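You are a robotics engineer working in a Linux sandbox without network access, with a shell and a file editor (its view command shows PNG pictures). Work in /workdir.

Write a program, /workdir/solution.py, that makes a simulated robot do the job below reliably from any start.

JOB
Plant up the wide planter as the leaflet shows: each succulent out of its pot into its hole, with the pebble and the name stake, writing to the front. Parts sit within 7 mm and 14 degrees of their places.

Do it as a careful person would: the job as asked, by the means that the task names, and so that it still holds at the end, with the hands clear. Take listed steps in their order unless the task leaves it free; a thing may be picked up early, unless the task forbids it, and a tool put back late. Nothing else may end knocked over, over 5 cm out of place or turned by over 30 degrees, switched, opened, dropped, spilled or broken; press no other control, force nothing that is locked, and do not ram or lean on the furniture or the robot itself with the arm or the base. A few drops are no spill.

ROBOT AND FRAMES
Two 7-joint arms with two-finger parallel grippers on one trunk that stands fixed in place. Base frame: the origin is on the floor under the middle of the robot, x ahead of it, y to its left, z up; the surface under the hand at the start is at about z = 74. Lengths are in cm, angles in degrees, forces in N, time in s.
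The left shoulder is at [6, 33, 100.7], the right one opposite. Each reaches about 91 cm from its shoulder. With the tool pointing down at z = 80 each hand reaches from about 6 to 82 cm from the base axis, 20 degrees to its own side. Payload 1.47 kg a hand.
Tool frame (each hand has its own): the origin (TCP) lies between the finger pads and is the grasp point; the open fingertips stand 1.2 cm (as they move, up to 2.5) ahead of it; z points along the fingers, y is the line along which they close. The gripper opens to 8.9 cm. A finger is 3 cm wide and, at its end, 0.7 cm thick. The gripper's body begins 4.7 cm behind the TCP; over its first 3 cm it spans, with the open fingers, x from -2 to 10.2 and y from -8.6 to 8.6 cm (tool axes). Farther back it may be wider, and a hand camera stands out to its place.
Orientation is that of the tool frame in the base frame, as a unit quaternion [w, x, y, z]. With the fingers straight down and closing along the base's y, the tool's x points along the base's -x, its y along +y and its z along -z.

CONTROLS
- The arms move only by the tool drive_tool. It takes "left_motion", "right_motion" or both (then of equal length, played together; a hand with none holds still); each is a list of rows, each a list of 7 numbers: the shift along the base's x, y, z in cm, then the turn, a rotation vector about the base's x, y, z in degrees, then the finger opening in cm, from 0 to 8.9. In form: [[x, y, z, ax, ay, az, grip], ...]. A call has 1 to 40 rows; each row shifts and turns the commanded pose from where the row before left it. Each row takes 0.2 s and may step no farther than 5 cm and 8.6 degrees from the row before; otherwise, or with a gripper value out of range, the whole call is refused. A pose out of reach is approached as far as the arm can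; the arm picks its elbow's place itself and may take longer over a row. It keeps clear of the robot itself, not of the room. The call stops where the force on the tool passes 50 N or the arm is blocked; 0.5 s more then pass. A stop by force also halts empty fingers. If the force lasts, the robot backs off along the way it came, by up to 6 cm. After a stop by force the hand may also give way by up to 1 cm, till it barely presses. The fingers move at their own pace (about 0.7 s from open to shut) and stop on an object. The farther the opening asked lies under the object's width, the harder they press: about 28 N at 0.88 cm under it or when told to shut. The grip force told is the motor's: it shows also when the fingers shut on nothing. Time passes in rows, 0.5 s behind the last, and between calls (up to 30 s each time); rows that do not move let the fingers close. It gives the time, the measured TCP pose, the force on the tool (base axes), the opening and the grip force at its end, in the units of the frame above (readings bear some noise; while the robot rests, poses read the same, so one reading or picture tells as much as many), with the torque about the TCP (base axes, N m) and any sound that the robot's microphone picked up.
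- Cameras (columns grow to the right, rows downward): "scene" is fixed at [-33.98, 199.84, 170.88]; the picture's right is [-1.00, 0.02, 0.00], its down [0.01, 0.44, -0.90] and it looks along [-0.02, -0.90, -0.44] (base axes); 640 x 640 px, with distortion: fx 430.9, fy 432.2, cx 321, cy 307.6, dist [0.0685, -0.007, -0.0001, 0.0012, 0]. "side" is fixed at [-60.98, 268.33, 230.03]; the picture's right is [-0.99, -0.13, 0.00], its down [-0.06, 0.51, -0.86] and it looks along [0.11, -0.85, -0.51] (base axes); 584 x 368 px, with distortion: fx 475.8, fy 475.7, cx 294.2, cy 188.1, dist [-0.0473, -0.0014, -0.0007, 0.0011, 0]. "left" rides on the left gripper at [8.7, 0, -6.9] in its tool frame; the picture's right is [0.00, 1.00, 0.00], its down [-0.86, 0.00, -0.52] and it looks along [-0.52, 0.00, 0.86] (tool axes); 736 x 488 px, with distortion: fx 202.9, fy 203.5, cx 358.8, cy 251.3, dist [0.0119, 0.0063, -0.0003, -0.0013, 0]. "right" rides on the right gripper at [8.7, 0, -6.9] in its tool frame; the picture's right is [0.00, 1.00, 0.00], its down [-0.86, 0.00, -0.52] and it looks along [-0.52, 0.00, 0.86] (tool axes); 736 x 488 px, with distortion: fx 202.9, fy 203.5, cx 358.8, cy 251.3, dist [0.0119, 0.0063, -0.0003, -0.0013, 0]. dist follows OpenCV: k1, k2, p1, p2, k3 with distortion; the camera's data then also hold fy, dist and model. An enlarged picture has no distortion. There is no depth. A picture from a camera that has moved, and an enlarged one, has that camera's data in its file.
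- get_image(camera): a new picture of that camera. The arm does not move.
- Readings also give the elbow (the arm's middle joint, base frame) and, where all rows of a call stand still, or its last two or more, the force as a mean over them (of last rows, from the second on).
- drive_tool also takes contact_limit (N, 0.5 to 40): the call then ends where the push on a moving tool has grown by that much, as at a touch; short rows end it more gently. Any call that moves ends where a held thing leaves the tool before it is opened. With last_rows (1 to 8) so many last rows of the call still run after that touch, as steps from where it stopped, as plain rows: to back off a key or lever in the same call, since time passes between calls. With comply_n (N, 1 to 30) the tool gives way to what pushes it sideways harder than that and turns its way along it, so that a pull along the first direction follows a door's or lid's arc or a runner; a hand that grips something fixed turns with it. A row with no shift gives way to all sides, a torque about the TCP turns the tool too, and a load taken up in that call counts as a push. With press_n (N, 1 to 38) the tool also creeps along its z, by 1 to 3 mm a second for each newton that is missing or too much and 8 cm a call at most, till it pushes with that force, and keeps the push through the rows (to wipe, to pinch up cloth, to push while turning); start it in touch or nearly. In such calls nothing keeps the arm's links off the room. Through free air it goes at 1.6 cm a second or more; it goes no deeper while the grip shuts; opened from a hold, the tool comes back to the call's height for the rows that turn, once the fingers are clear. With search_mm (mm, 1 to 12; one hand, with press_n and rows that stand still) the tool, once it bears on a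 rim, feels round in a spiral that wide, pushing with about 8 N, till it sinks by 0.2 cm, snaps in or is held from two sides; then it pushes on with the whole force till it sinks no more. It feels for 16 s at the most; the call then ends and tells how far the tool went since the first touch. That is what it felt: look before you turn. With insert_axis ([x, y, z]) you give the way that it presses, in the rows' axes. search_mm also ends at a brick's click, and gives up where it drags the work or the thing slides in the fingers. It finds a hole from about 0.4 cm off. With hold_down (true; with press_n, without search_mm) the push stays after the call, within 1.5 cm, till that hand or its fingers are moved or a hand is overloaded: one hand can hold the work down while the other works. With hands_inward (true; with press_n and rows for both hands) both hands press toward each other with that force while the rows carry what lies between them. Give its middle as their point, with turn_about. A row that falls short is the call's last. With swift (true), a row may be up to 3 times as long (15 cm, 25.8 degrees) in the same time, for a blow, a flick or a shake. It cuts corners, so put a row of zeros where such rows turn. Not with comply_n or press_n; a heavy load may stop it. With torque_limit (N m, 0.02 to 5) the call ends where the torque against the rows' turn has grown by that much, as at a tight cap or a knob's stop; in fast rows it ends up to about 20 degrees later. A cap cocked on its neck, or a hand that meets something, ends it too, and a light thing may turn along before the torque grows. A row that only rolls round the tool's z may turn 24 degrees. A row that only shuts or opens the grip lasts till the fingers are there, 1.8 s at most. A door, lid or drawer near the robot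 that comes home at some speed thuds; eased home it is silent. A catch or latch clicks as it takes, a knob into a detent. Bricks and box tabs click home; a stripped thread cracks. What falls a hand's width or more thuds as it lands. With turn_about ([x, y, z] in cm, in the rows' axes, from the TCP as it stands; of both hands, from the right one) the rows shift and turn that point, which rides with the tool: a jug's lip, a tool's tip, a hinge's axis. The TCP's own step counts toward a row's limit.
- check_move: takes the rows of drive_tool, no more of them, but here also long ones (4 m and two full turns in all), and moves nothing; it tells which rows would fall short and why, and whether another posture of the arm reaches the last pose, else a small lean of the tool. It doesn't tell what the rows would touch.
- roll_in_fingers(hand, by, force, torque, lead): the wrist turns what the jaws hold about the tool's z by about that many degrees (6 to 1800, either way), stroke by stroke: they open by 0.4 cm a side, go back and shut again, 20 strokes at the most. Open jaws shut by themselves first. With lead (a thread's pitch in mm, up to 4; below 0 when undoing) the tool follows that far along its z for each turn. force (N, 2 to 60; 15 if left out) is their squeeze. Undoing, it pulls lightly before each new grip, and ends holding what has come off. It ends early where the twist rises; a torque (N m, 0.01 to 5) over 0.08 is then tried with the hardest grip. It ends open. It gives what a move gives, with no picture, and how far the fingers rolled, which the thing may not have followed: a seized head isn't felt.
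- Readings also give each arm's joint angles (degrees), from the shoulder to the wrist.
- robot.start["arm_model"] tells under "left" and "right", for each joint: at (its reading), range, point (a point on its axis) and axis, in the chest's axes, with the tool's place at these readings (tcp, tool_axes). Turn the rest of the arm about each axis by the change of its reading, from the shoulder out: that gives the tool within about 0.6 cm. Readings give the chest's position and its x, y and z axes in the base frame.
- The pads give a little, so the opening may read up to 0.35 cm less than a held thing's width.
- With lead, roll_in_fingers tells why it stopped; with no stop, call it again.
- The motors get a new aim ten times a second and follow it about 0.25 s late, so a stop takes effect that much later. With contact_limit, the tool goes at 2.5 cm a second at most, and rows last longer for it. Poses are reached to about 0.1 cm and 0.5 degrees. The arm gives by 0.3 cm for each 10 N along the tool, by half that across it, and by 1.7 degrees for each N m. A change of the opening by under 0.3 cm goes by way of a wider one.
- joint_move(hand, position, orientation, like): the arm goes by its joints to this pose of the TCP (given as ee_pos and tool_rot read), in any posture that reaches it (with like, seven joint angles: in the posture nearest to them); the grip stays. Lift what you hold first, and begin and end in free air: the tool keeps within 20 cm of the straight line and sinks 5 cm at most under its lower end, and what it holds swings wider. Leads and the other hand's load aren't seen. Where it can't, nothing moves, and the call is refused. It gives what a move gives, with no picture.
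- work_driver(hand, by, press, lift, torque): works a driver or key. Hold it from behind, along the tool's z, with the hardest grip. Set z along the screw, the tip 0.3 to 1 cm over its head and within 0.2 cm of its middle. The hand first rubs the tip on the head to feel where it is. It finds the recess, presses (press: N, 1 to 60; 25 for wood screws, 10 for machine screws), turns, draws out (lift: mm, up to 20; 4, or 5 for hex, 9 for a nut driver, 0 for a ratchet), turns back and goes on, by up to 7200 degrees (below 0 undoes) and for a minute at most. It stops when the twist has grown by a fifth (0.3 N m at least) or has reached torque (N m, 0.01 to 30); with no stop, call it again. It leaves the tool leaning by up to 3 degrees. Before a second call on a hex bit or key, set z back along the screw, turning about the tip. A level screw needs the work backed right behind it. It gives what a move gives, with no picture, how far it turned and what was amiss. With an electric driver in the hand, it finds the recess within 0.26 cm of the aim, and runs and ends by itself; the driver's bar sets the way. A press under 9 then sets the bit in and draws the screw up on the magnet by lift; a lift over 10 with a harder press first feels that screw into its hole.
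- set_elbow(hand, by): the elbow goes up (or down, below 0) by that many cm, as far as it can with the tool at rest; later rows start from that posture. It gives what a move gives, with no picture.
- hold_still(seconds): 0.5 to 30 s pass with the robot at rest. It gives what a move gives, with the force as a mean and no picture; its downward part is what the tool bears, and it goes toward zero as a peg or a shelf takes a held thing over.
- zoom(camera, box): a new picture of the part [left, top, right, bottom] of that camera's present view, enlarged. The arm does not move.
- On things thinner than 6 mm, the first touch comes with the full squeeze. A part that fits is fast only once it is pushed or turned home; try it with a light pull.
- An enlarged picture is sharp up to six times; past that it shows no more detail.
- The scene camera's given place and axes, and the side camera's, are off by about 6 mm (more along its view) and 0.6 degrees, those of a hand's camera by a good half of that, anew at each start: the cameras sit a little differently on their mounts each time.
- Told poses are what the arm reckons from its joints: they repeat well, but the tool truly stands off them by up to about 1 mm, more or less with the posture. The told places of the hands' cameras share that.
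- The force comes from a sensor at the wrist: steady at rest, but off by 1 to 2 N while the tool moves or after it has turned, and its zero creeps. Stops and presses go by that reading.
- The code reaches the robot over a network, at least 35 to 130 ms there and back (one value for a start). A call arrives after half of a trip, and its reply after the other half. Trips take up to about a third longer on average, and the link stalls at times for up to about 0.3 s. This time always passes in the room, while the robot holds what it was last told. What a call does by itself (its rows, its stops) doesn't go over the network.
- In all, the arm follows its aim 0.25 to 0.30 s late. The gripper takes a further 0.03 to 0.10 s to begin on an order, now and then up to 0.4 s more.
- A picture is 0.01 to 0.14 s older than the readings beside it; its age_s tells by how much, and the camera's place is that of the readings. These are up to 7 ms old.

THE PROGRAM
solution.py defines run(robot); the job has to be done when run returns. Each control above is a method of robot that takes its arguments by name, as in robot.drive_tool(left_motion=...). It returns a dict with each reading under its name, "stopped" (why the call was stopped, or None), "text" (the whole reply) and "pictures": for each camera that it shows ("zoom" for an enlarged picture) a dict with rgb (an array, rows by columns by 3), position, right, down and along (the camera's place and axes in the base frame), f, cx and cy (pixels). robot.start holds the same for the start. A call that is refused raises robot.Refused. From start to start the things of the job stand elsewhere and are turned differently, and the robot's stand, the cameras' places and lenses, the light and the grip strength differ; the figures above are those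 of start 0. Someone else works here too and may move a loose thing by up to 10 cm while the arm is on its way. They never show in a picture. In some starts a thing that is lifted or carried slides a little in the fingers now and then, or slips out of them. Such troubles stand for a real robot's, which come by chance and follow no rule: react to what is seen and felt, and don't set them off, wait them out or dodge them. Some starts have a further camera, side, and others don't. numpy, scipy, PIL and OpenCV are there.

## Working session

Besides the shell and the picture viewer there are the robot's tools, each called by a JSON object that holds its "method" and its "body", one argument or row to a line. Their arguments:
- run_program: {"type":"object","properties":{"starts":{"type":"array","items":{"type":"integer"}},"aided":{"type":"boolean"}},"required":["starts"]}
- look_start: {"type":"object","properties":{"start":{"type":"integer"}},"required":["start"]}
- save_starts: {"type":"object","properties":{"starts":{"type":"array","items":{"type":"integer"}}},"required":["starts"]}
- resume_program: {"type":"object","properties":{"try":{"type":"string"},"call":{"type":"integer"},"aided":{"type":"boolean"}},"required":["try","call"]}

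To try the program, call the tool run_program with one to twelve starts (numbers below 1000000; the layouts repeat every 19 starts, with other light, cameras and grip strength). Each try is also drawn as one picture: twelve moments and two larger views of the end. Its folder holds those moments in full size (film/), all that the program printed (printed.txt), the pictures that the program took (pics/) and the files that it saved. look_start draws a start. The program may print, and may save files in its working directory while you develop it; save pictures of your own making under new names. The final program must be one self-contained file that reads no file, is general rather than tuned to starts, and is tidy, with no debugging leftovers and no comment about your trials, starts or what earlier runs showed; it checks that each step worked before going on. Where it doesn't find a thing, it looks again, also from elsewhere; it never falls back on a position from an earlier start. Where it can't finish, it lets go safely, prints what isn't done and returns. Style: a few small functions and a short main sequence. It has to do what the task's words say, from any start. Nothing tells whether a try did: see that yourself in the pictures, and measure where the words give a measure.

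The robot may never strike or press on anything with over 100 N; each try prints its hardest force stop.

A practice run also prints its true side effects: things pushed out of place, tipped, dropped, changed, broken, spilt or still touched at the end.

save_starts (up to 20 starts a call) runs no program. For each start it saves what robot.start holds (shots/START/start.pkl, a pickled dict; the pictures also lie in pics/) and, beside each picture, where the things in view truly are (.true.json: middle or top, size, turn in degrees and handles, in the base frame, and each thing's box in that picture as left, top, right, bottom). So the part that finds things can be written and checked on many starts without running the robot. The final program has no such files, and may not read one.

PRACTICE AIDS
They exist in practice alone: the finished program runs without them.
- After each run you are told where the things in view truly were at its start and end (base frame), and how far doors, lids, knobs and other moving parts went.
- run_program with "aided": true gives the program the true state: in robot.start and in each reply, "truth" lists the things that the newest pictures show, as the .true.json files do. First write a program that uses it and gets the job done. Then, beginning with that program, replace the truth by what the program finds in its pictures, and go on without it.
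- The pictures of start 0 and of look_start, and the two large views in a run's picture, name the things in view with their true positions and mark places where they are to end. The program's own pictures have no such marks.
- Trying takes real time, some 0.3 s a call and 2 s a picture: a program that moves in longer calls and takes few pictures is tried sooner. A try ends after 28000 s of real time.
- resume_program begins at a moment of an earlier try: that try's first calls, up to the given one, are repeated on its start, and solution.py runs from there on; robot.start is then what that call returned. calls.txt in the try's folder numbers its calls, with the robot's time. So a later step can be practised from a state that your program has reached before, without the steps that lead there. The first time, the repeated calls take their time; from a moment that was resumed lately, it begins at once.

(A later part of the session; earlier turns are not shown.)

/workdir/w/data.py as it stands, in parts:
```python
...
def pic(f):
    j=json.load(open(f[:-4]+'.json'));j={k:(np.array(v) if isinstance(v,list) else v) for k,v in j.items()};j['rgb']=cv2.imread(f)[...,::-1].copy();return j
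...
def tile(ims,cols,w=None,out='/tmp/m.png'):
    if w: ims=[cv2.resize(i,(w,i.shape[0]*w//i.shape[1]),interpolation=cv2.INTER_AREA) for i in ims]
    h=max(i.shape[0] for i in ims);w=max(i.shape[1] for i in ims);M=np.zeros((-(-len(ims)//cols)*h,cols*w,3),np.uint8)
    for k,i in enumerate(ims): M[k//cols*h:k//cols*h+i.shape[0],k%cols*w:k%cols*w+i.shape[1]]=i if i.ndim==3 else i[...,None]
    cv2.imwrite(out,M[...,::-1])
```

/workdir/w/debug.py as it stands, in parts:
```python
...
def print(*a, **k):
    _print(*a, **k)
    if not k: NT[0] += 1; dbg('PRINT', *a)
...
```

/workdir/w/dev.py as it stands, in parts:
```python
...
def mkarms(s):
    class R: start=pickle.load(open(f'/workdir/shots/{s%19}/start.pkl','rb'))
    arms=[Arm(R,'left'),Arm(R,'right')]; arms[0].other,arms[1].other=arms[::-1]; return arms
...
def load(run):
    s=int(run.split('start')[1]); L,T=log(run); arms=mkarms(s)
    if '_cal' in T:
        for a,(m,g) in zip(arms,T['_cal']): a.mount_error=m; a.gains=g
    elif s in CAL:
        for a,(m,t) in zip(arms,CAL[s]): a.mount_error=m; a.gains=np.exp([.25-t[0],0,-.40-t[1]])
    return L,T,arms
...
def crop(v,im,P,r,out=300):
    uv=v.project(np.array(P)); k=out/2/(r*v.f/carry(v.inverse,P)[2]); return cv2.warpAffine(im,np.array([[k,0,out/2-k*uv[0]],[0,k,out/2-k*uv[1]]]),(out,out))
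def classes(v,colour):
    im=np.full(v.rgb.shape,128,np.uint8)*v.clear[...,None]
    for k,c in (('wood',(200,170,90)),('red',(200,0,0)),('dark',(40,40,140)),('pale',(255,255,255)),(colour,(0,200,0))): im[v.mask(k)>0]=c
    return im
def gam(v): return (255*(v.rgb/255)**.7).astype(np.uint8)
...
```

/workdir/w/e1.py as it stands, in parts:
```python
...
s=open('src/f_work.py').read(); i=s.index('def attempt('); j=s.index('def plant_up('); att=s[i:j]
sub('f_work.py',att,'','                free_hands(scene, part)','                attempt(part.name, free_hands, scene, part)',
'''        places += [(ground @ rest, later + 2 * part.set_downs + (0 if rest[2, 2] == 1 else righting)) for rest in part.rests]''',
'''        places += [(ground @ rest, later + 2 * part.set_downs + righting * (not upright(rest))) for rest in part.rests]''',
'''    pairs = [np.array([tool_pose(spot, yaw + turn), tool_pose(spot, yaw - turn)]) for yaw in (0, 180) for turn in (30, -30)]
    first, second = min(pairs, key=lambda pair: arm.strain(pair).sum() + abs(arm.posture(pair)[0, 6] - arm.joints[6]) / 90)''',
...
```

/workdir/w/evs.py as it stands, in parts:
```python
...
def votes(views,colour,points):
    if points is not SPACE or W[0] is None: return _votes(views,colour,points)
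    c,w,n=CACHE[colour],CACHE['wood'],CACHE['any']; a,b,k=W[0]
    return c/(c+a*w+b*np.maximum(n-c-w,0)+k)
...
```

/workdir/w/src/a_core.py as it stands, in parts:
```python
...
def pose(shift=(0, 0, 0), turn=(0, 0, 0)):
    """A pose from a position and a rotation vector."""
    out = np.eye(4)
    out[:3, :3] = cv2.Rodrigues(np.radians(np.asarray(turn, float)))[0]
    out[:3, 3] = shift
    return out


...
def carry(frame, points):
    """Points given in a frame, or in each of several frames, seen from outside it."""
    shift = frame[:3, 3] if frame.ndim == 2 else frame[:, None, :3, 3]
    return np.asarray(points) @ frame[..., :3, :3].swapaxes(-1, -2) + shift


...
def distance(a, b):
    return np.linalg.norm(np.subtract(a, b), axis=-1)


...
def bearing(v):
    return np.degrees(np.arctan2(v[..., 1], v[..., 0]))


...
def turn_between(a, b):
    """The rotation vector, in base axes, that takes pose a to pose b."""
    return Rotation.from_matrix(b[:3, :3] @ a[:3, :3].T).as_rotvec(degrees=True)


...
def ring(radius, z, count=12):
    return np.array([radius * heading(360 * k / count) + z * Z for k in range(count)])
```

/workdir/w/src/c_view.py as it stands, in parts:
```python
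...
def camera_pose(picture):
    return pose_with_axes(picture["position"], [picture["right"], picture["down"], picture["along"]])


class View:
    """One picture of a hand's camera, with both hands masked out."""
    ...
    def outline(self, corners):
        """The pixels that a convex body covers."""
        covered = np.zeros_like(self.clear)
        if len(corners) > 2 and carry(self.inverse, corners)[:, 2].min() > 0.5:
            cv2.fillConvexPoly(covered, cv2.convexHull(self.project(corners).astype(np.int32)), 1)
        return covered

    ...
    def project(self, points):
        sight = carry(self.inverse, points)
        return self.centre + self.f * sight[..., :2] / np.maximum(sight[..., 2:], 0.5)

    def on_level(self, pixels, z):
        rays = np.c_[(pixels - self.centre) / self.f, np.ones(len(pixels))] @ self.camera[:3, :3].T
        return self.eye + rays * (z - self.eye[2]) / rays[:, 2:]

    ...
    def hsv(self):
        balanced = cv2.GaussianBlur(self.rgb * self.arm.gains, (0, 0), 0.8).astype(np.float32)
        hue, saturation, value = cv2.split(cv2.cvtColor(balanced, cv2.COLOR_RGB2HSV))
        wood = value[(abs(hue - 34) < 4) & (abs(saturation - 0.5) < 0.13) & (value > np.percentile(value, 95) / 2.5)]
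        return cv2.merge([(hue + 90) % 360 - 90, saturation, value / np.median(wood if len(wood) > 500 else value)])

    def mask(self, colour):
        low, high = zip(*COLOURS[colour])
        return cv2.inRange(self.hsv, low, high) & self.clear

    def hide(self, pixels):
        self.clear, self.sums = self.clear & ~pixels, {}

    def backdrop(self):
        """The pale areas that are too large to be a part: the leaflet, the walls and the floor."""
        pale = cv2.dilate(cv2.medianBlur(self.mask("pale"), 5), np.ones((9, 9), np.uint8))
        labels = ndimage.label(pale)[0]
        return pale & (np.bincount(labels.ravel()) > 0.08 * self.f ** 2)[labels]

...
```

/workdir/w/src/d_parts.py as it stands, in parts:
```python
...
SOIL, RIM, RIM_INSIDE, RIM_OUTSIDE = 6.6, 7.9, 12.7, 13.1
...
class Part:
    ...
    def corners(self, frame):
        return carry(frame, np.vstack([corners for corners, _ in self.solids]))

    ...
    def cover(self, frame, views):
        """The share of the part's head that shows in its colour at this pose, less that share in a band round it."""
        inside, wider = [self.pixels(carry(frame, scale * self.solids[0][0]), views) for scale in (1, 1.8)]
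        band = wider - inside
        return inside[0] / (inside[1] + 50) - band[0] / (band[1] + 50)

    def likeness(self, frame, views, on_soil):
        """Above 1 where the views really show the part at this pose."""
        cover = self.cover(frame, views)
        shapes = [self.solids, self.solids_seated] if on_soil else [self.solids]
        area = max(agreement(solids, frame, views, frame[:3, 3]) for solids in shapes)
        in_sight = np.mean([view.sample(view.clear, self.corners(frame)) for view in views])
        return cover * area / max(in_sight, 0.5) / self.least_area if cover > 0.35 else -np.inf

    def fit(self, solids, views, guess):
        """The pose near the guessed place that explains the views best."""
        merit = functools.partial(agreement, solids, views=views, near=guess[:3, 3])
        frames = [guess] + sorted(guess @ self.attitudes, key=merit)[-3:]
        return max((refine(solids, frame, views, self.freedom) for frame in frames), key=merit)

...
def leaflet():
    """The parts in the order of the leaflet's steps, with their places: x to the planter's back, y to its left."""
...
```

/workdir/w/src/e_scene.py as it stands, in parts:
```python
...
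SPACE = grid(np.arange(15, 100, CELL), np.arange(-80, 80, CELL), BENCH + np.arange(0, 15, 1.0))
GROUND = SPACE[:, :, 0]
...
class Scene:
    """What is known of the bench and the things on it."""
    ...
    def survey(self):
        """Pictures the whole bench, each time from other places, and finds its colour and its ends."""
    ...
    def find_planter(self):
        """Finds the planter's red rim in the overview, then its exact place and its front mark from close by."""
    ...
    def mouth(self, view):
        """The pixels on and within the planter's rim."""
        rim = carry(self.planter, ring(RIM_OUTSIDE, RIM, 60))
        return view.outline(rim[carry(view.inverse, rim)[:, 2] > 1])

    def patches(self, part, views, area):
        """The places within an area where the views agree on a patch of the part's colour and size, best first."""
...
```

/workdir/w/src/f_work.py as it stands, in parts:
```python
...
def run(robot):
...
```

View /workdir/runs/066_start303/film.png

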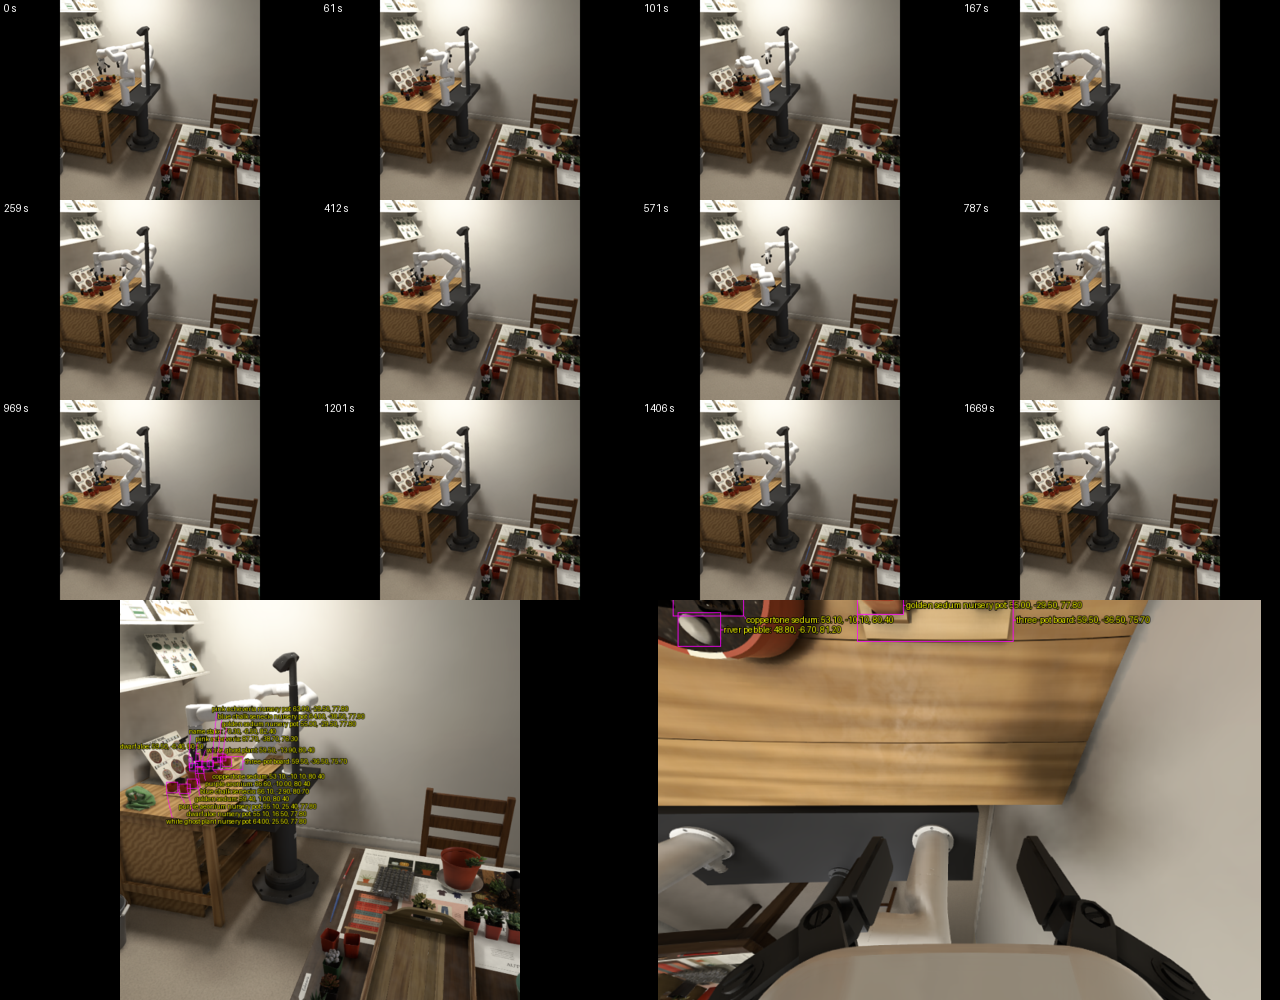

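```bash
cd /workdir/w; cat data.py; python - <<'E'
import glob, cv2, json, numpy as np
f=sorted(glob.glob('/workdir/runs/066_start303/pics/*zoom*.json'), key=lambda s:int(s.split('/')[-1].split('_')[0]))
P=np.array([87.7,-38.7,76.3]); t=[]
for i,j in enumerate(f):
    d=json.load(open(j))
    if i==0: print(d)
    if 92<=i<=125: print(i,j.split('/')[-1],np.round(d['position']),round(d['f']))
E
grep -n "" ../runs/066_start303/calls.txt | sed -n 430,480p | cut -d: -f2 | tr '\n' ';'
```

```text
import pickle,glob,json,cv2,numpy as np,os
RUNS=['007_start0','007_start1','008_start2','007_start4','005_start5','007_start7','007_start8','005_start9','008_start10','007_start11','007_start12','007_start13','008_start14','008_start16','008_start18']
def pic(f):
    j=json.load(open(f[:-4]+'.json'));j={k:(np.array(v) if isinstance(v,list) else v) for k,v in j.items()};j['rgb']=cv2.imread(f)[...,::-1].copy();return j
def log(run):
    L,T=pickle.load(open(f'/workdir/runs/{run}/log.pkl','rb'))
    for l,f in zip(L,sorted(glob.glob(f'/workdir/runs/{run}/pics/*zoom.png'),key=lambda f:int(os.path.basename(f).split('_')[0]))): l['file']=f
    return L,T
def tile(ims,cols,w=None,out='/tmp/m.png'):
    if w: ims=[cv2.resize(i,(w,i.shape[0]*w//i.shape[1]),interpolation=cv2.INTER_AREA) for i in ims]
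    h=max(i.shape[0] for i in ims);w=max(i.shape[1] for i in ims);M=np.zeros((-(-len(ims)//cols)*h,cols*w,3),np.uint8)
    for k,i in enumerate(ims): M[k//cols*h:k//cols*h+i.shape[0],k%cols*w:k%cols*w+i.shape[1]]=i if i.ndim==3 else i[...,None]
    cv2.imwrite(out,M[...,::-1])
{'position': [38.14, 29.27, 109.96], 'right': [0.9317, 0.181, 0.3152], 'down': [-0.0101, -0.854, 0.5202], 'along': [0.3632, -0.4877, -0.7938], 'f': 208.5, 'cx': 359.2, 'cy': 249.7, 'age_s': 0.047}
92 421_zoom.json [ 55.   8. 102.] 208
93 428_zoom.json [ 47.  -7. 105.] 453
94 430_zoom.json [ 55.  17. 105.] 520
95 433_zoom.json [ 34. -39. 102.] 519
96 435_zoom.json [ 64. -30. 105.] 520
97 438_zoom.json [ 54. -42. 109.] 490
98 440_zoom.json [ 57. -61. 105.] 520
99 443_zoom.json [ 63. -45. 100.] 497
100 453_zoom.json [ 77.  -6. 104.] 227
101 461_zoom.json [ 50. -15. 105.] 439
102 463_zoom.json [ 68.  10. 108.] 499
103 466_zoom.json [ 12. -23. 102.] 481
104 469_zoom.json [ 10.   3. 102.] 520
105 471_zoom.json [ 22. -11. 106.] 467
106 473_zoom.json [ 37. -14. 102.] 494
107 475_zoom.json [ 40. -37.  98.] 453
108 477_zoom.json [ 62. -23.  98.] 510
109 479_zoom.json [ 54. -37. 103.] 479
110 481_zoom.json [ 58. -54.  98.] 513
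111 485_zoom.json [ 59. -31. 101.] 703
112 494_zoom.json [ 55. -10.  98.] 208
113 501_zoom.json [ 36. -14. 103.] 450
114 503_zoom.json [ 44.  10. 103.] 493
115 508_zoom.json [ 58.  23. 103.] 466
116 510_zoom.json [ 79.  34. 104.] 500
117 512_zoom.json [ 71.  21. 107.] 480
118 514_zoom.json [ 74.   3. 103.] 533
119 517_zoom.json [ 80.  20. 100.] 587
120 527_zoom.json [ 60. -10. 103.] 208
121 536_zoom.json [ 39. -17. 105.] 454
122 538_zoom.json [ 50.   6. 105.] 520
123 541_zoom.json [ 57. -40. 103.] 451
124 543_zoom.json [ 77. -28. 104.] 497
125 545_zoom.json [ 70. -42. 107.] 464
430 776.9 s zoom;431 779.4 s joint_move;432 779.5 s zoom;433 786.7 s drive_tool;434 789.2 s joint_move;435 789.3 s zoom;436 794.9 s drive_tool;437 797.0 s drive_tool;438 798.1 s drive_tool;439 799.0 s drive_tool;440 801.5 s drive_tool;441 804.4 s joint_move;442 806.9 s joint_move;443 808.5 s drive_tool;444 808.6 s zoom;445 811.6 s drive_tool;446 813.5 s drive_tool;447 814.6 s drive_tool;448 816.5 s drive_tool;449 818.2 s joint_move;450 819.5 s drive_tool;451 819.6 s zoom;452 822.1 s joint_move;453 822.2 s zoom;454 825.3 s joint_move;455 827.0 s joint_move;456 829.9 s joint_move;457 830.0 s zoom;458 832.8 s joint_move;459 833.0 s zoom;460 835.3 s joint_move;461 835.5 s zoom;462 837.9 s joint_move;463 838.0 s zoom;464 843.7 s drive_tool;465 845.2 s joint_move;466 845.3 s zoom;467 849.4 s drive_tool;468 851.5 s drive_tool;469 853.4 s drive_tool;470 854.3 s drive_tool;471 856.4 s drive_tool;472 858.3 s drive_tool;473 859.7 s joint_move;474 861.1 s joint_move;475 862.2 s drive_tool;476 862.4 s zoom;477 865.3 s drive_tool;478 871.5 s drive_tool;479 872.6 s drive_tool;480 874.5 s drive_tool;
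```

```bash
cd /workdir/w; python - <<'E'
from data import *
f=sorted(glob.glob('/workdir/runs/066_start303/pics/*zoom*.png'), key=lambda s:int(s.split('/')[-1].split('_')[0]))
for i in range(126,146):
    d=pic(f[i]); print(i,f[i].split('/')[-1],np.round(d['position']),round(d['f']))
tile([pic(f[i])['rgb'] for i in (128,130,133,135,136,137)],2,700)
E
sed -n 525,560p ../runs/066_start303/calls.txt | tr '\n' ';'
```

```text
126 547_zoom.png [ 75. -59. 103.] 517
127 550_zoom.png [ 79. -40. 100.] 570
128 560_zoom.png [ 57. -40. 101.] 451
129 563_zoom.png [ 79. -28. 101.] 512
130 565_zoom.png [ 70. -42. 105.] 466
131 567_zoom.png [ 74. -59. 101.] 520
132 573_zoom.png [ 67.  18. 110.] 208
133 575_zoom.png [ 56.  43. 110.] 208
134 577_zoom.png [ 39.  21. 110.] 208
135 581_zoom.png [ 67. -18. 110.] 208
136 583_zoom.png [ 56. -43. 110.] 208
137 585_zoom.png [ 39. -21. 110.] 208
138 588_zoom.png [ 60.  -7. 106.] 451
139 590_zoom.png [ 71.  16. 106.] 444
140 592_zoom.png [ 73.  -2. 110.] 486
141 594_zoom.png [ 78. -16. 107.] 504
142 596_zoom.png [ 65. -21.  99.] 452
143 598_zoom.png [ 79.  -3. 100.] 463
144 600_zoom.png [ 78. -18. 103.] 467
145 602_zoom.png [ 79. -31. 102.] 490
525 955.8 s joint_move;526 957.3 s joint_move;527 958.9 s joint_move;528 959.0 s zoom;529 960.7 s joint_move;530 960.9 s zoom;531 964.1 s joint_move;532 964.2 s zoom;533 969.0 s joint_move;534 969.2 s zoom;535 972.8 s joint_move;536 973.0 s zoom;537 974.6 s joint_move;538 974.7 s zoom;539 976.4 s joint_move;540 976.5 s zoom;541 984.0 s joint_move;542 984.2 s zoom;543 987.0 s joint_move;544 987.1 s zoom;545 988.9 s joint_move;546 989.0 s zoom;547 990.6 s joint_move;548 990.8 s zoom;549 997.4 s joint_move;550 997.5 s zoom;551 1001.5 s joint_move;552 1001.6 s zoom;553 1003.2 s joint_move;554 1003.3 s zoom;555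 1005.4 s joint_move;556 1005.5 s zoom;557 1010.6 s joint_move;558 1012.2 s joint_move;559 1014.3 s joint_move;560 1014.4 s zoom;
```

View /tmp/m.png

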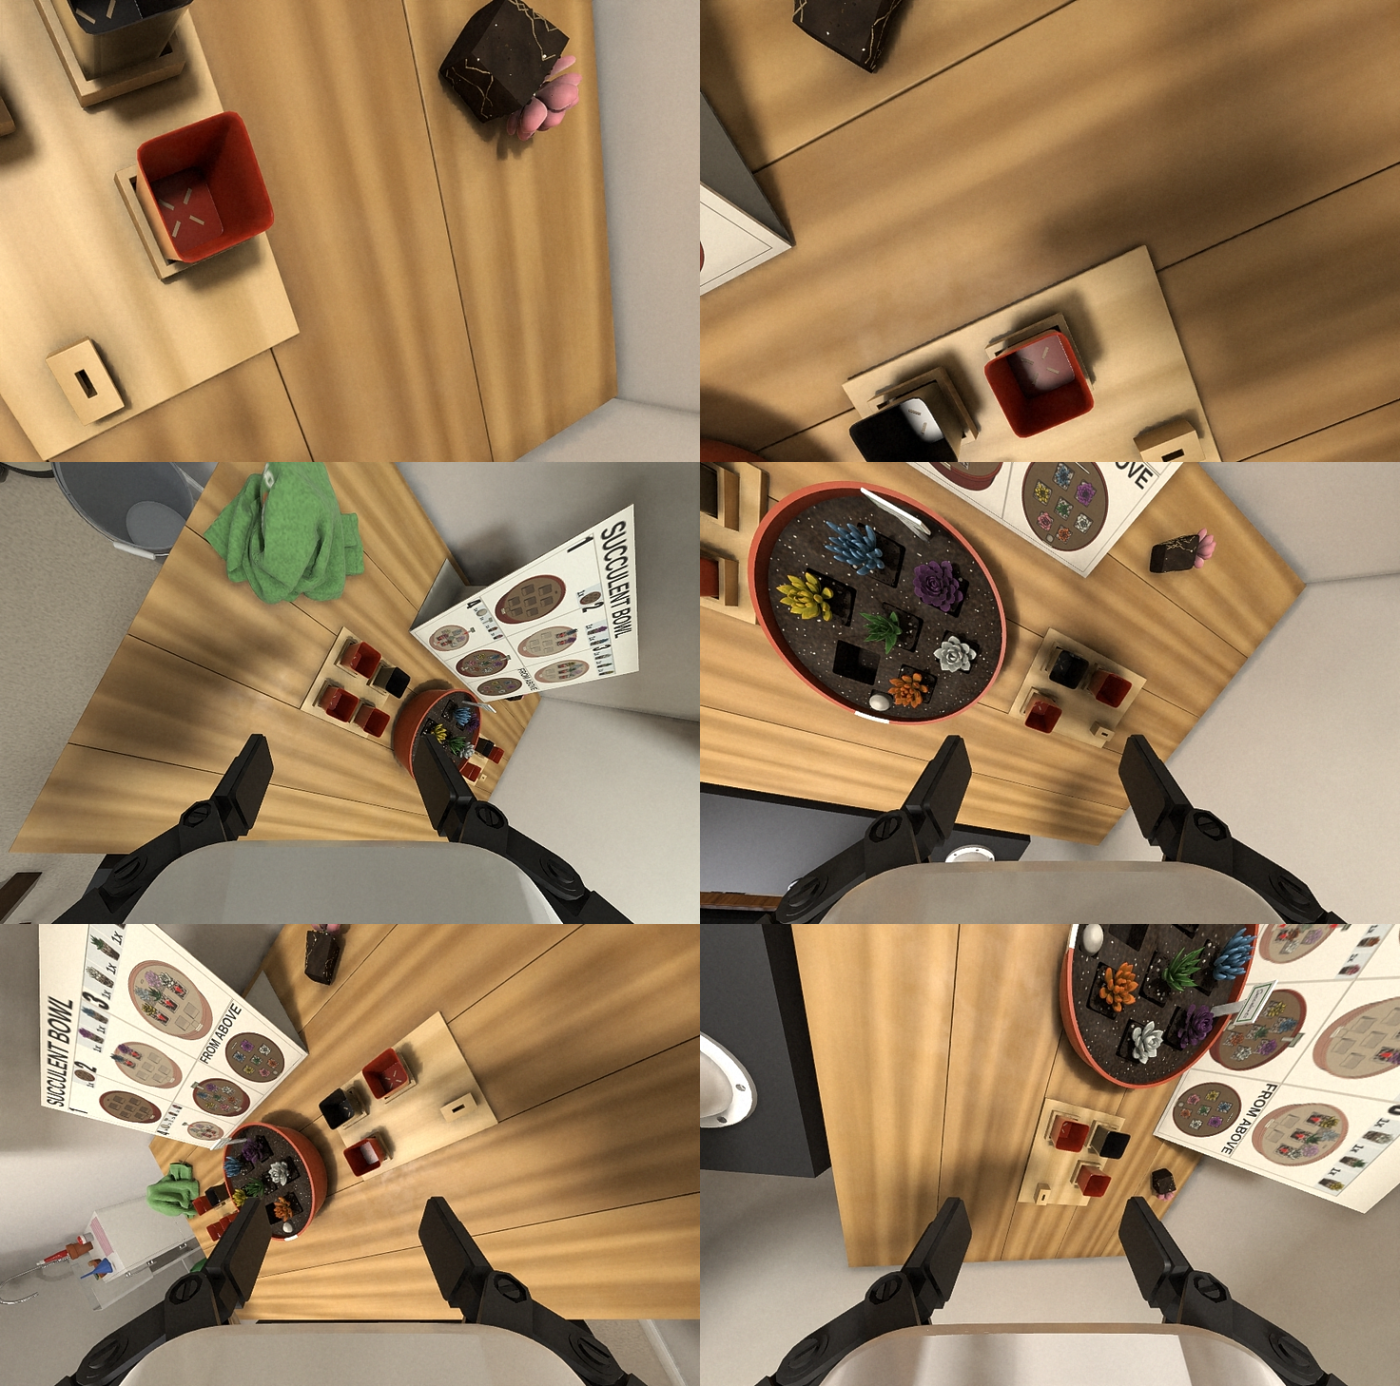

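```bash
cd /workdir/w; cat > fin.py <<'E'
# load a final-build run (no log) for offline work
from dev import *
def files(run): return sorted(glob.glob(f'/workdir/runs/{run}/pics/*zoom*.png'), key=lambda s:int(s.split('/')[-1].split('_')[0]))
def setup(run):
    s=int(run.split('start')[1]); arms=mkarms(s); F=files(run)
    def view(i,k,opening=8.8):
        a=arms[k]; p=pic(F[i]); a.tool=camera_pose(p)@np.linalg.inv(a.mount); a.opening=opening; a.other.tool=a.other.home; a.other.opening=8.8
        return View(p,a)
    sc=Scene.__new__(Scene); sc.arms=arms; sc.parts=leaflet(); sc.planter=None; sc.surveys=0; sc.filled=np.ones(SPACE.shape[:3],bool); sc.holder=None; sc.n=0
    def look(k):
        def f(*a):
            sc.n+=1; return view(sc.n-1,k)
        return f
    for k in (0,1): arms[k].look=look(k)
    sc.survey(); sc.find_planter()
    return sc,view,F
E
cat > t.py <<'E'
from fin import *
sc,view,F=setup('066_start301'); p=sc.parts[6]; P=np.array([59.8,-27.1,76.0])
for q in sc.parts[:6]: q.done=True
wide=[i for i,f in enumerate(F) if json.load(open(f[:-4]+'.json'))['f']<215 and json.load(open(f[:-4]+'.json'))['position'][2]>106]
print(wide); ims=[]
for i0 in [i for i in wide if all(i+k in wide for k in range(6)) and i-1 not in wide]:
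    sc.n=i0; sc.survey(); pl=sc.patches(p,sc.overview,True)
    print(i0,len(pl),np.flatnonzero(distance(pl[:,:2],P[:2])<6),pl[:8].tolist(),votes(sc.overview,'pale',P[None]+0.5*Z))
    ims+=[crop(v,gam(v),P,7,110) for v in sc.overview]+[crop(v,classes(v,'green'),P,7,110) for v in sc.overview]
tile(ims,12)
E
time python t.py; grep -ho "rim [0-9.]*" ../runs/06[24]*/dbg.txt | sort | head -12 | tr '\n' ' '
```

```text
[0, 1, 2, 3, 4, 5, 63, 78, 79, 80, 81, 82, 83, 100, 101, 102, 103, 104, 105, 126, 127, 128, 129, 130, 131, 140, 141, 142, 143, 144, 145, 158, 159, 160, 161, 162, 163]
0 24 [3] [[68.0, 35.0, 84.0], [25.0, 28.5, 84.0], [60.0, -33.5, 82.0], [59.5, -27.5, 76.0], [75.5, 55.5, 77.0], [32.5, -2.5, 82.0], [35.0, 0.0, 84.0], [33.5, 45.5, 84.0]] [0.67]
78 22 [1] [[21.5, 29.5, 81.0], [60.0, -27.0, 76.0], [16.5, 23.5, 78.0], [17.5, 21.0, 80.0], [30.5, 21.0, 84.0], [24.0, -3.5, 76.0], [18.5, -20.0, 83.0], [33.5, 45.5, 83.0]] [0.67]
100 53 [3] [[26.0, 32.5, 84.0], [71.5, 55.0, 77.0], [70.0, 51.0, 80.0], [59.5, -27.5, 76.0], [27.0, -5.0, 84.0], [58.5, 53.0, 83.0], [24.0, -4.5, 77.0], [22.5, 5.5, 74.0]] [0.44]
126 19 [1] [[27.5, -9.5, 79.0], [60.0, -27.5, 76.0], [25.5, -28.0, 83.0], [25.5, 40.5, 77.0], [76.5, -1.0, 84.0], [25.0, 35.5, 76.0], [26.0, 21.0, 84.0], [74.0, 63.0, 79.0]] [0.57]
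140 19 [10 12] [[27.0, 36.0, 83.0], [27.0, 10.5, 83.0], [26.5, -10.0, 82.0], [25.5, -6.5, 79.0], [69.5, 50.0, 81.0], [28.0, 2.0, 84.0], [71.5, 55.5, 77.0], [24.5, 7.0, 77.0]] [0.44]
158 38 [1] [[50.0, -1.0, 77.0], [60.0, -27.0, 76.0], [31.5, 45.0, 83.0], [29.0, 0.5, 79.0], [31.0, 42.5, 81.0], [25.5, -1.5, 76.0], [24.5, 37.5, 75.0], [46.0, -42.0, 80.0]] [0.57]
rim 0.25 rim 0.30 rim 0.36 rim 0.40 rim 0.57 rim 0.64 rim 0.66 rim 0.67 rim 0.68 rim 0.69 rim 0.70 rim 0.70 
real	0m25.032s
user	0m23.057s
sys	0m2.553s
```

View /tmp/m.png

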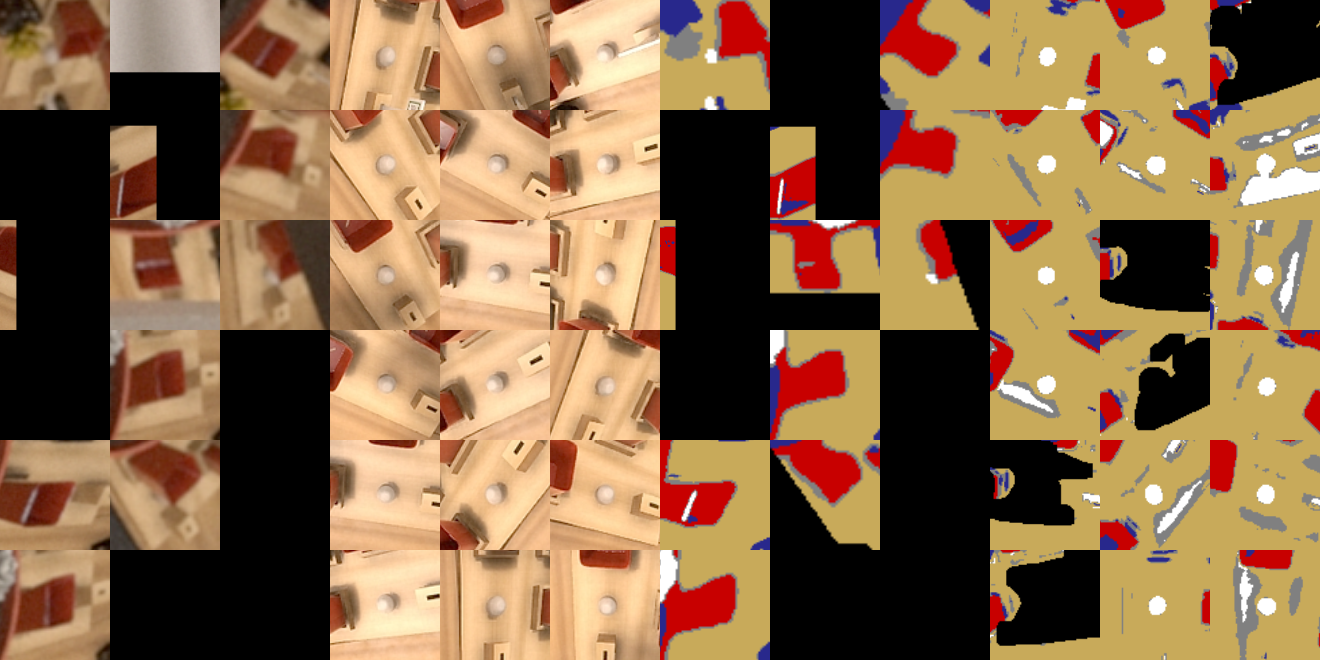

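```bash
cd /workdir/w; cat > t.py <<'E'
from fin import *
sc,view,F=setup('066_start301'); p=sc.parts[6]; P=np.array([59.8,-27.1,76.0])
for q in sc.parts[:6]: q.done=True
ims=[]
for i in list(range(66,78,4))+list(range(84,100,4))+list(range(106,126,4))+list(range(132,140,4))+list(range(146,158,4))+list(range(164,176,4)):
    vs=[view(j,1) for j in range(i,i+4)]; c=np.mean([v.on_level(v.size[None]/2,78)[0] for v in vs],0)
    print(i,c.round())
    if distance(c[:2],P[:2])<10:
        raw=[classes(v,'green') for v in vs]
        for v in vs: v.hide(v.backdrop()&~sc.mouth(v))
        pl=sc.patches(p,vs,distance(GROUND[...,:2],c[:2])<9)[:3]; print('   ',pl.tolist(),[round(p.likeness(p.fit(p.solids,vs,pose(q)),vs,False),2) for q in pl], 'true', p.cover(pose(P),vs), p.likeness(p.fit(p.solids,vs,pose(P)),vs,False))
        ims+=[crop(v,v.rgb,P,9,160) for v in vs]+[crop(v,classes(v,'green')//2+r//2,P,9,160) for v,r in zip(vs,raw)]
tile(ims,8)
sc,view,F=setup('066_start302'); ims=[]
v=view(19,0,4.8); rim=carry(sc.planter, ring(RIM_INSIDE + 0.2, RIM - 0.3, 120))
print(votes([v],'red',rim).sum(),votes([v],'any',rim).sum(), v.centre, v.eye)
for im in v.rgb.copy(),classes(v,'green'):
    for u in v.project(rim): cv2.circle(im,tuple(int(k) for k in u.round()),1,(0,255,255),-1)
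    ims.append(im)
tile(ims,2,out='/tmp/m2.png')
E
time python t.py; grep -o "[0-9]*  *rim 0.[0-5][0-9]*" ../runs/06[24]*/dbg.txt ../runs/05[0-9]*/dbg.txt ../runs/06[01]*/dbg.txt
```

```text
66 [25. 28. 78.]
70 [ 59. -28.  78.]
    [[60.0, -27.5, 76.0]] [np.float64(0.98)] true 0.563865045782164 0.9769702188808639
74 [75. 55. 78.]
84 [21. 31. 78.]
88 [17. 23. 78.]
92 [19. 35. 78.]
96 [25. 38. 78.]
106 [70. 50. 78.]
110 [27. -5. 78.]
114 [57. 54. 78.]
118 [19. 35. 78.]
122 [19. 19. 78.]
132 [28. -9. 78.]
136 [21. 13. 78.]
146 [65.  4. 78.]
150 [64.  4. 78.]
154 [23. 23. 78.]
164 [51. -0. 78.]
168 [ 60. -27.  78.]
    [[60.0, -27.5, 76.0]] [np.float64(1.01)] true 0.5975566881320882 1.0373569763679933
172 [55. -5. 78.]
../runs/062_start268/dbg.txt:20   rim 0.30
../runs/062_start271/dbg.txt:89   rim 0.40
../runs/062_start272/dbg.txt:78   rim 0.36
../runs/064_start279/dbg.txt:20   rim 0.25
../runs/064_start282/dbg.txt:84   rim 0.57
../runs/050_start234/dbg.txt:205   rim 0.08
../runs/053_start211/dbg.txt:20   rim 0.28
../runs/053_start222/dbg.txt:20   rim 0.42
../runs/053_start225/dbg.txt:89   rim 0.59
../runs/053_start227/dbg.txt:28   rim 0.56
../runs/053_start253/dbg.txt:70   rim 0.50
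../runs/058_start260/dbg.txt:94   rim 0.58
../runs/058_start262/dbg.txt:65   rim 0.25Traceback (most recent call last):
  File "/workdir/w/t.py", line 14, in <module>
    sc,view,F=setup('066_start302'); ims=[]
              ~~~~~^^^^^^^^^^^^^^^^
  File "/workdir/w/fin.py", line 15, in setup
    sc.survey(); sc.find_planter()
                 ~~~~~~~~~~~~~~~^^
  File "/workdir/w/src/e_scene.py", line 88, in find_planter
    self.check_planter(views)
    ~~~~~~~~~~~~~~~~~~^^^^^^^
  File "/workdir/w/src/e_scene.py", line 119, in check_planter
    raise Trouble("the planter has moved")
dev.Trouble: the planter has moved

real	0m16.837s
user	0m16.285s
sys	0m1.684s
```

View /tmp/m.png

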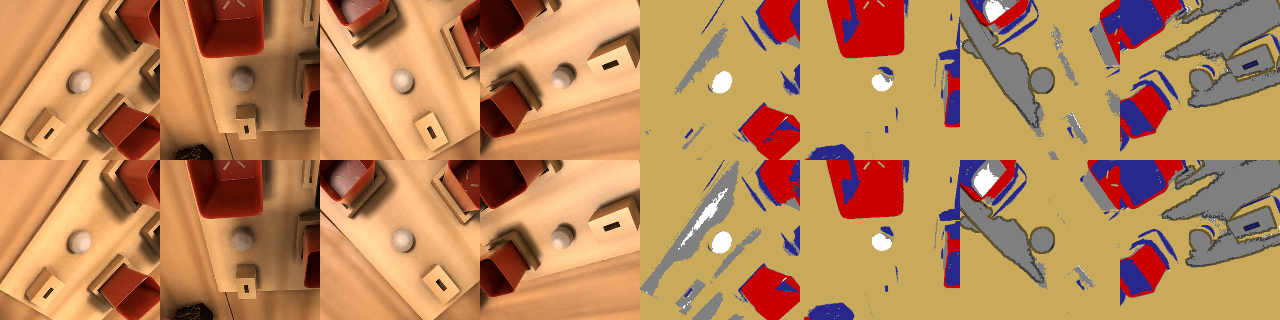

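View /tmp/m2.png

```text
The path /tmp/m2.png does not exist. Please provide a valid path.
```

```bash
cd /workdir/w; cat > t.py <<'E'
from fin import *
ims=[]
def chk(s,views):
    rim=carry(s.planter, ring(RIM_INSIDE + 0.2, RIM - 0.3, 120))
    print(s.planter[:2,3],bearing(s.planter[:3,0]),votes(views,'red',rim).sum(),votes(views,'any',rim).sum(),[(a.mount_error[:3,3],turn_between(np.eye(4),a.mount_error),a.gains) for a in s.arms])
    print([round(votes([v],'red',rim).sum()/votes([v],'any',rim).sum(),2) for v in views], GROUND[s.on_bench].min(0),GROUND[s.on_bench].max(0))
    for v in views[::2]:
        for im in v.rgb.copy(),classes(v,'green'):
            for u in v.project(rim): cv2.circle(im,tuple(int(k) for k in u.round()),1,(0,255,255),-1)
            ims.append(im)
Scene.check_planter=chk
sc,view,F=setup('066_start302'); sc.survey(); sc.find_planter()
tile(ims,4,380,out='/tmp/m2.png')
sc,view,F=setup('066_start301')
P=np.array([59.8,-27.1,76.0])
for i in (70,71,72,73):
    v=view(i,1); peb=v.outline(sc.parts[6].corners(pose(P))*.8+.2*P)>0; pale=v.mask('pale')>0; oth=pale&(cv2.dilate(peb.astype(np.uint8),np.ones((15,15)))==0)
    for n,m in ('peb',peb),('oth',oth),('wood',v.mask('wood')>0):
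        if m.sum(): print(i,n,m.sum(),np.percentile(v.hsv[m],[10,50,90],axis=0).T.round(2).tolist(),np.percentile(v.rgb[m],[10,50,90],axis=0).tolist())
E
time python t.py
```

```text
[37.51 10.59] 180.0 0.0 63.453385829856416 [(array([ 0.15,  0.31, -0.6 ]), array([-0.62, -0.23,  0.28]), array([0.76, 0.78, 0.82])), (array([-0.2 , -0.12, -0.35]), array([-0.46,  0.29,  0.03]), array([0.78, 0.78, 0.8 ]))]
[np.float64(0.0), np.float64(0.0), np.float64(0.0), np.float64(0.0), np.float64(0.0), np.float64(0.0), np.float64(0.0), np.float64(0.0)] [ 25.  -56.5  74. ] [98. 65. 74.]
[64.44  3.42] -0.1764886884859537 103.59363773481422 111.81313588372413 [(array([ 0.15,  0.31, -0.6 ]), array([-0.62, -0.23,  0.28]), array([0.76, 0.78, 0.82])), (array([-0.2 , -0.12, -0.35]), array([-0.46,  0.29,  0.03]), array([0.78, 0.78, 0.8 ]))]
[np.float64(0.88), np.float64(1.0), np.float64(0.93), np.float64(0.94), np.float64(0.94), np.float64(0.94), np.float64(0.93), np.float64(1.0)] [ 16.5 -57.   74. ] [98. 78. 74.]
[64.64  3.44] -0.2042683893774625 100.70440148087208 111.963033045386 [(array([-0.42, -0.21, -0.79]), array([0.01, 0.13, 0.1 ]), array([0.73, 0.78, 0.81])), (array([0.1 , 0.08, 0.38]), array([-0.28, -0.47,  0.56]), array([0.69, 0.78, 0.84]))]
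[np.float64(0.88), np.float64(0.97), np.float64(0.78), np.float64(0.79), np.float64(0.95), np.float64(0.9), np.float64(0.93), np.float64(0.98)] [ 22.  -57.5  74. ] [98.  63.5 74. ]
70 peb 1343 [[31.86, 35.23, 38.04], [0.13, 0.21, 0.38], [0.69, 0.97, 1.13]] [[144.0, 105.0, 74.0], [204.0, 165.0, 132.0], [239.0, 201.0, 171.0]]
70 oth 13879 [[33.08, 37.66, 65.73], [0.08, 0.14, 0.22], [0.64, 1.07, 1.21]] [[133.0, 106.0, 86.0], [231.0, 192.0, 161.0], [255.0, 227.0, 195.0]]
70 wood 255556 [[30.88, 32.62, 36.17], [0.42, 0.49, 0.55], [0.62, 0.99, 1.14]] [[129.0, 84.0, 48.0], [210.0, 145.0, 88.0], [241.0, 174.0, 113.0]]
71 peb 1251 [[29.42, 31.51, 35.34], [0.19, 0.27, 0.4], [0.46, 0.66, 0.82]] [[90.0, 65.0, 45.0], [129.0, 99.0, 78.0], [162.0, 128.0, 103.0]]
71 oth 4564 [[31.18, 33.74, 37.87], [0.09, 0.19, 0.23], [0.85, 0.95, 1.14]] [[167.0, 135.0, 110.0], [188.0, 154.5, 129.0], [225.0, 181.0, 152.0]]
71 wood 259506 [[30.92, 32.48, 34.33], [0.45, 0.52, 0.56], [0.67, 0.99, 1.18]] [[133.0, 89.0, 52.0], [196.0, 132.0, 77.0], [232.0, 159.0, 96.0]]
72 peb 1240 [[34.55, 37.19, 41.23], [0.11, 0.15, 0.22], [0.93, 1.03, 1.14]] [[205.0, 166.9, 134.0], [226.0, 186.0, 155.0], [251.10000000000014, 213.0, 184.0]]
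72 oth 15698 [[29.96, 42.92, 52.72], [0.24, 0.28, 0.31], [1.08, 1.16, 1.16]] [[237.0, 182.0, 138.0], [255.0, 206.0, 150.0], [255.0, 218.0, 159.0]]
72 wood 286776 [[31.01, 32.59, 36.03], [0.39, 0.48, 0.53], [0.81, 1.0, 1.13]] [[177.0, 117.0, 68.0], [221.0, 154.0, 96.0], [249.0, 180.0, 121.0]]
73 peb 1181 [[33.57, 37.64, 41.02], [0.11, 0.18, 0.25], [0.72, 0.88, 1.18]] [[153.0, 120.0, 95.0], [186.0, 153.0, 126.0], [249.0, 211.0, 182.0]]
73 oth 35702 [[34.5, 40.82, 47.58], [0.25, 0.28, 0.31], [1.15, 1.2, 1.21]] [[244.0, 188.0, 141.0], [255.0, 203.0, 149.0], [255.0, 212.0, 157.0]]
73 wood 202845 [[30.6, 32.23, 34.66], [0.39, 0.47, 0.51], [0.83, 1.0, 1.13]] [[176.0, 119.0, 74.0], [211.0, 146.0, 92.0], [240.0, 170.0, 114.0]]
real	0m18.627s
user	0m18.231s
sys	0m1.624s
```

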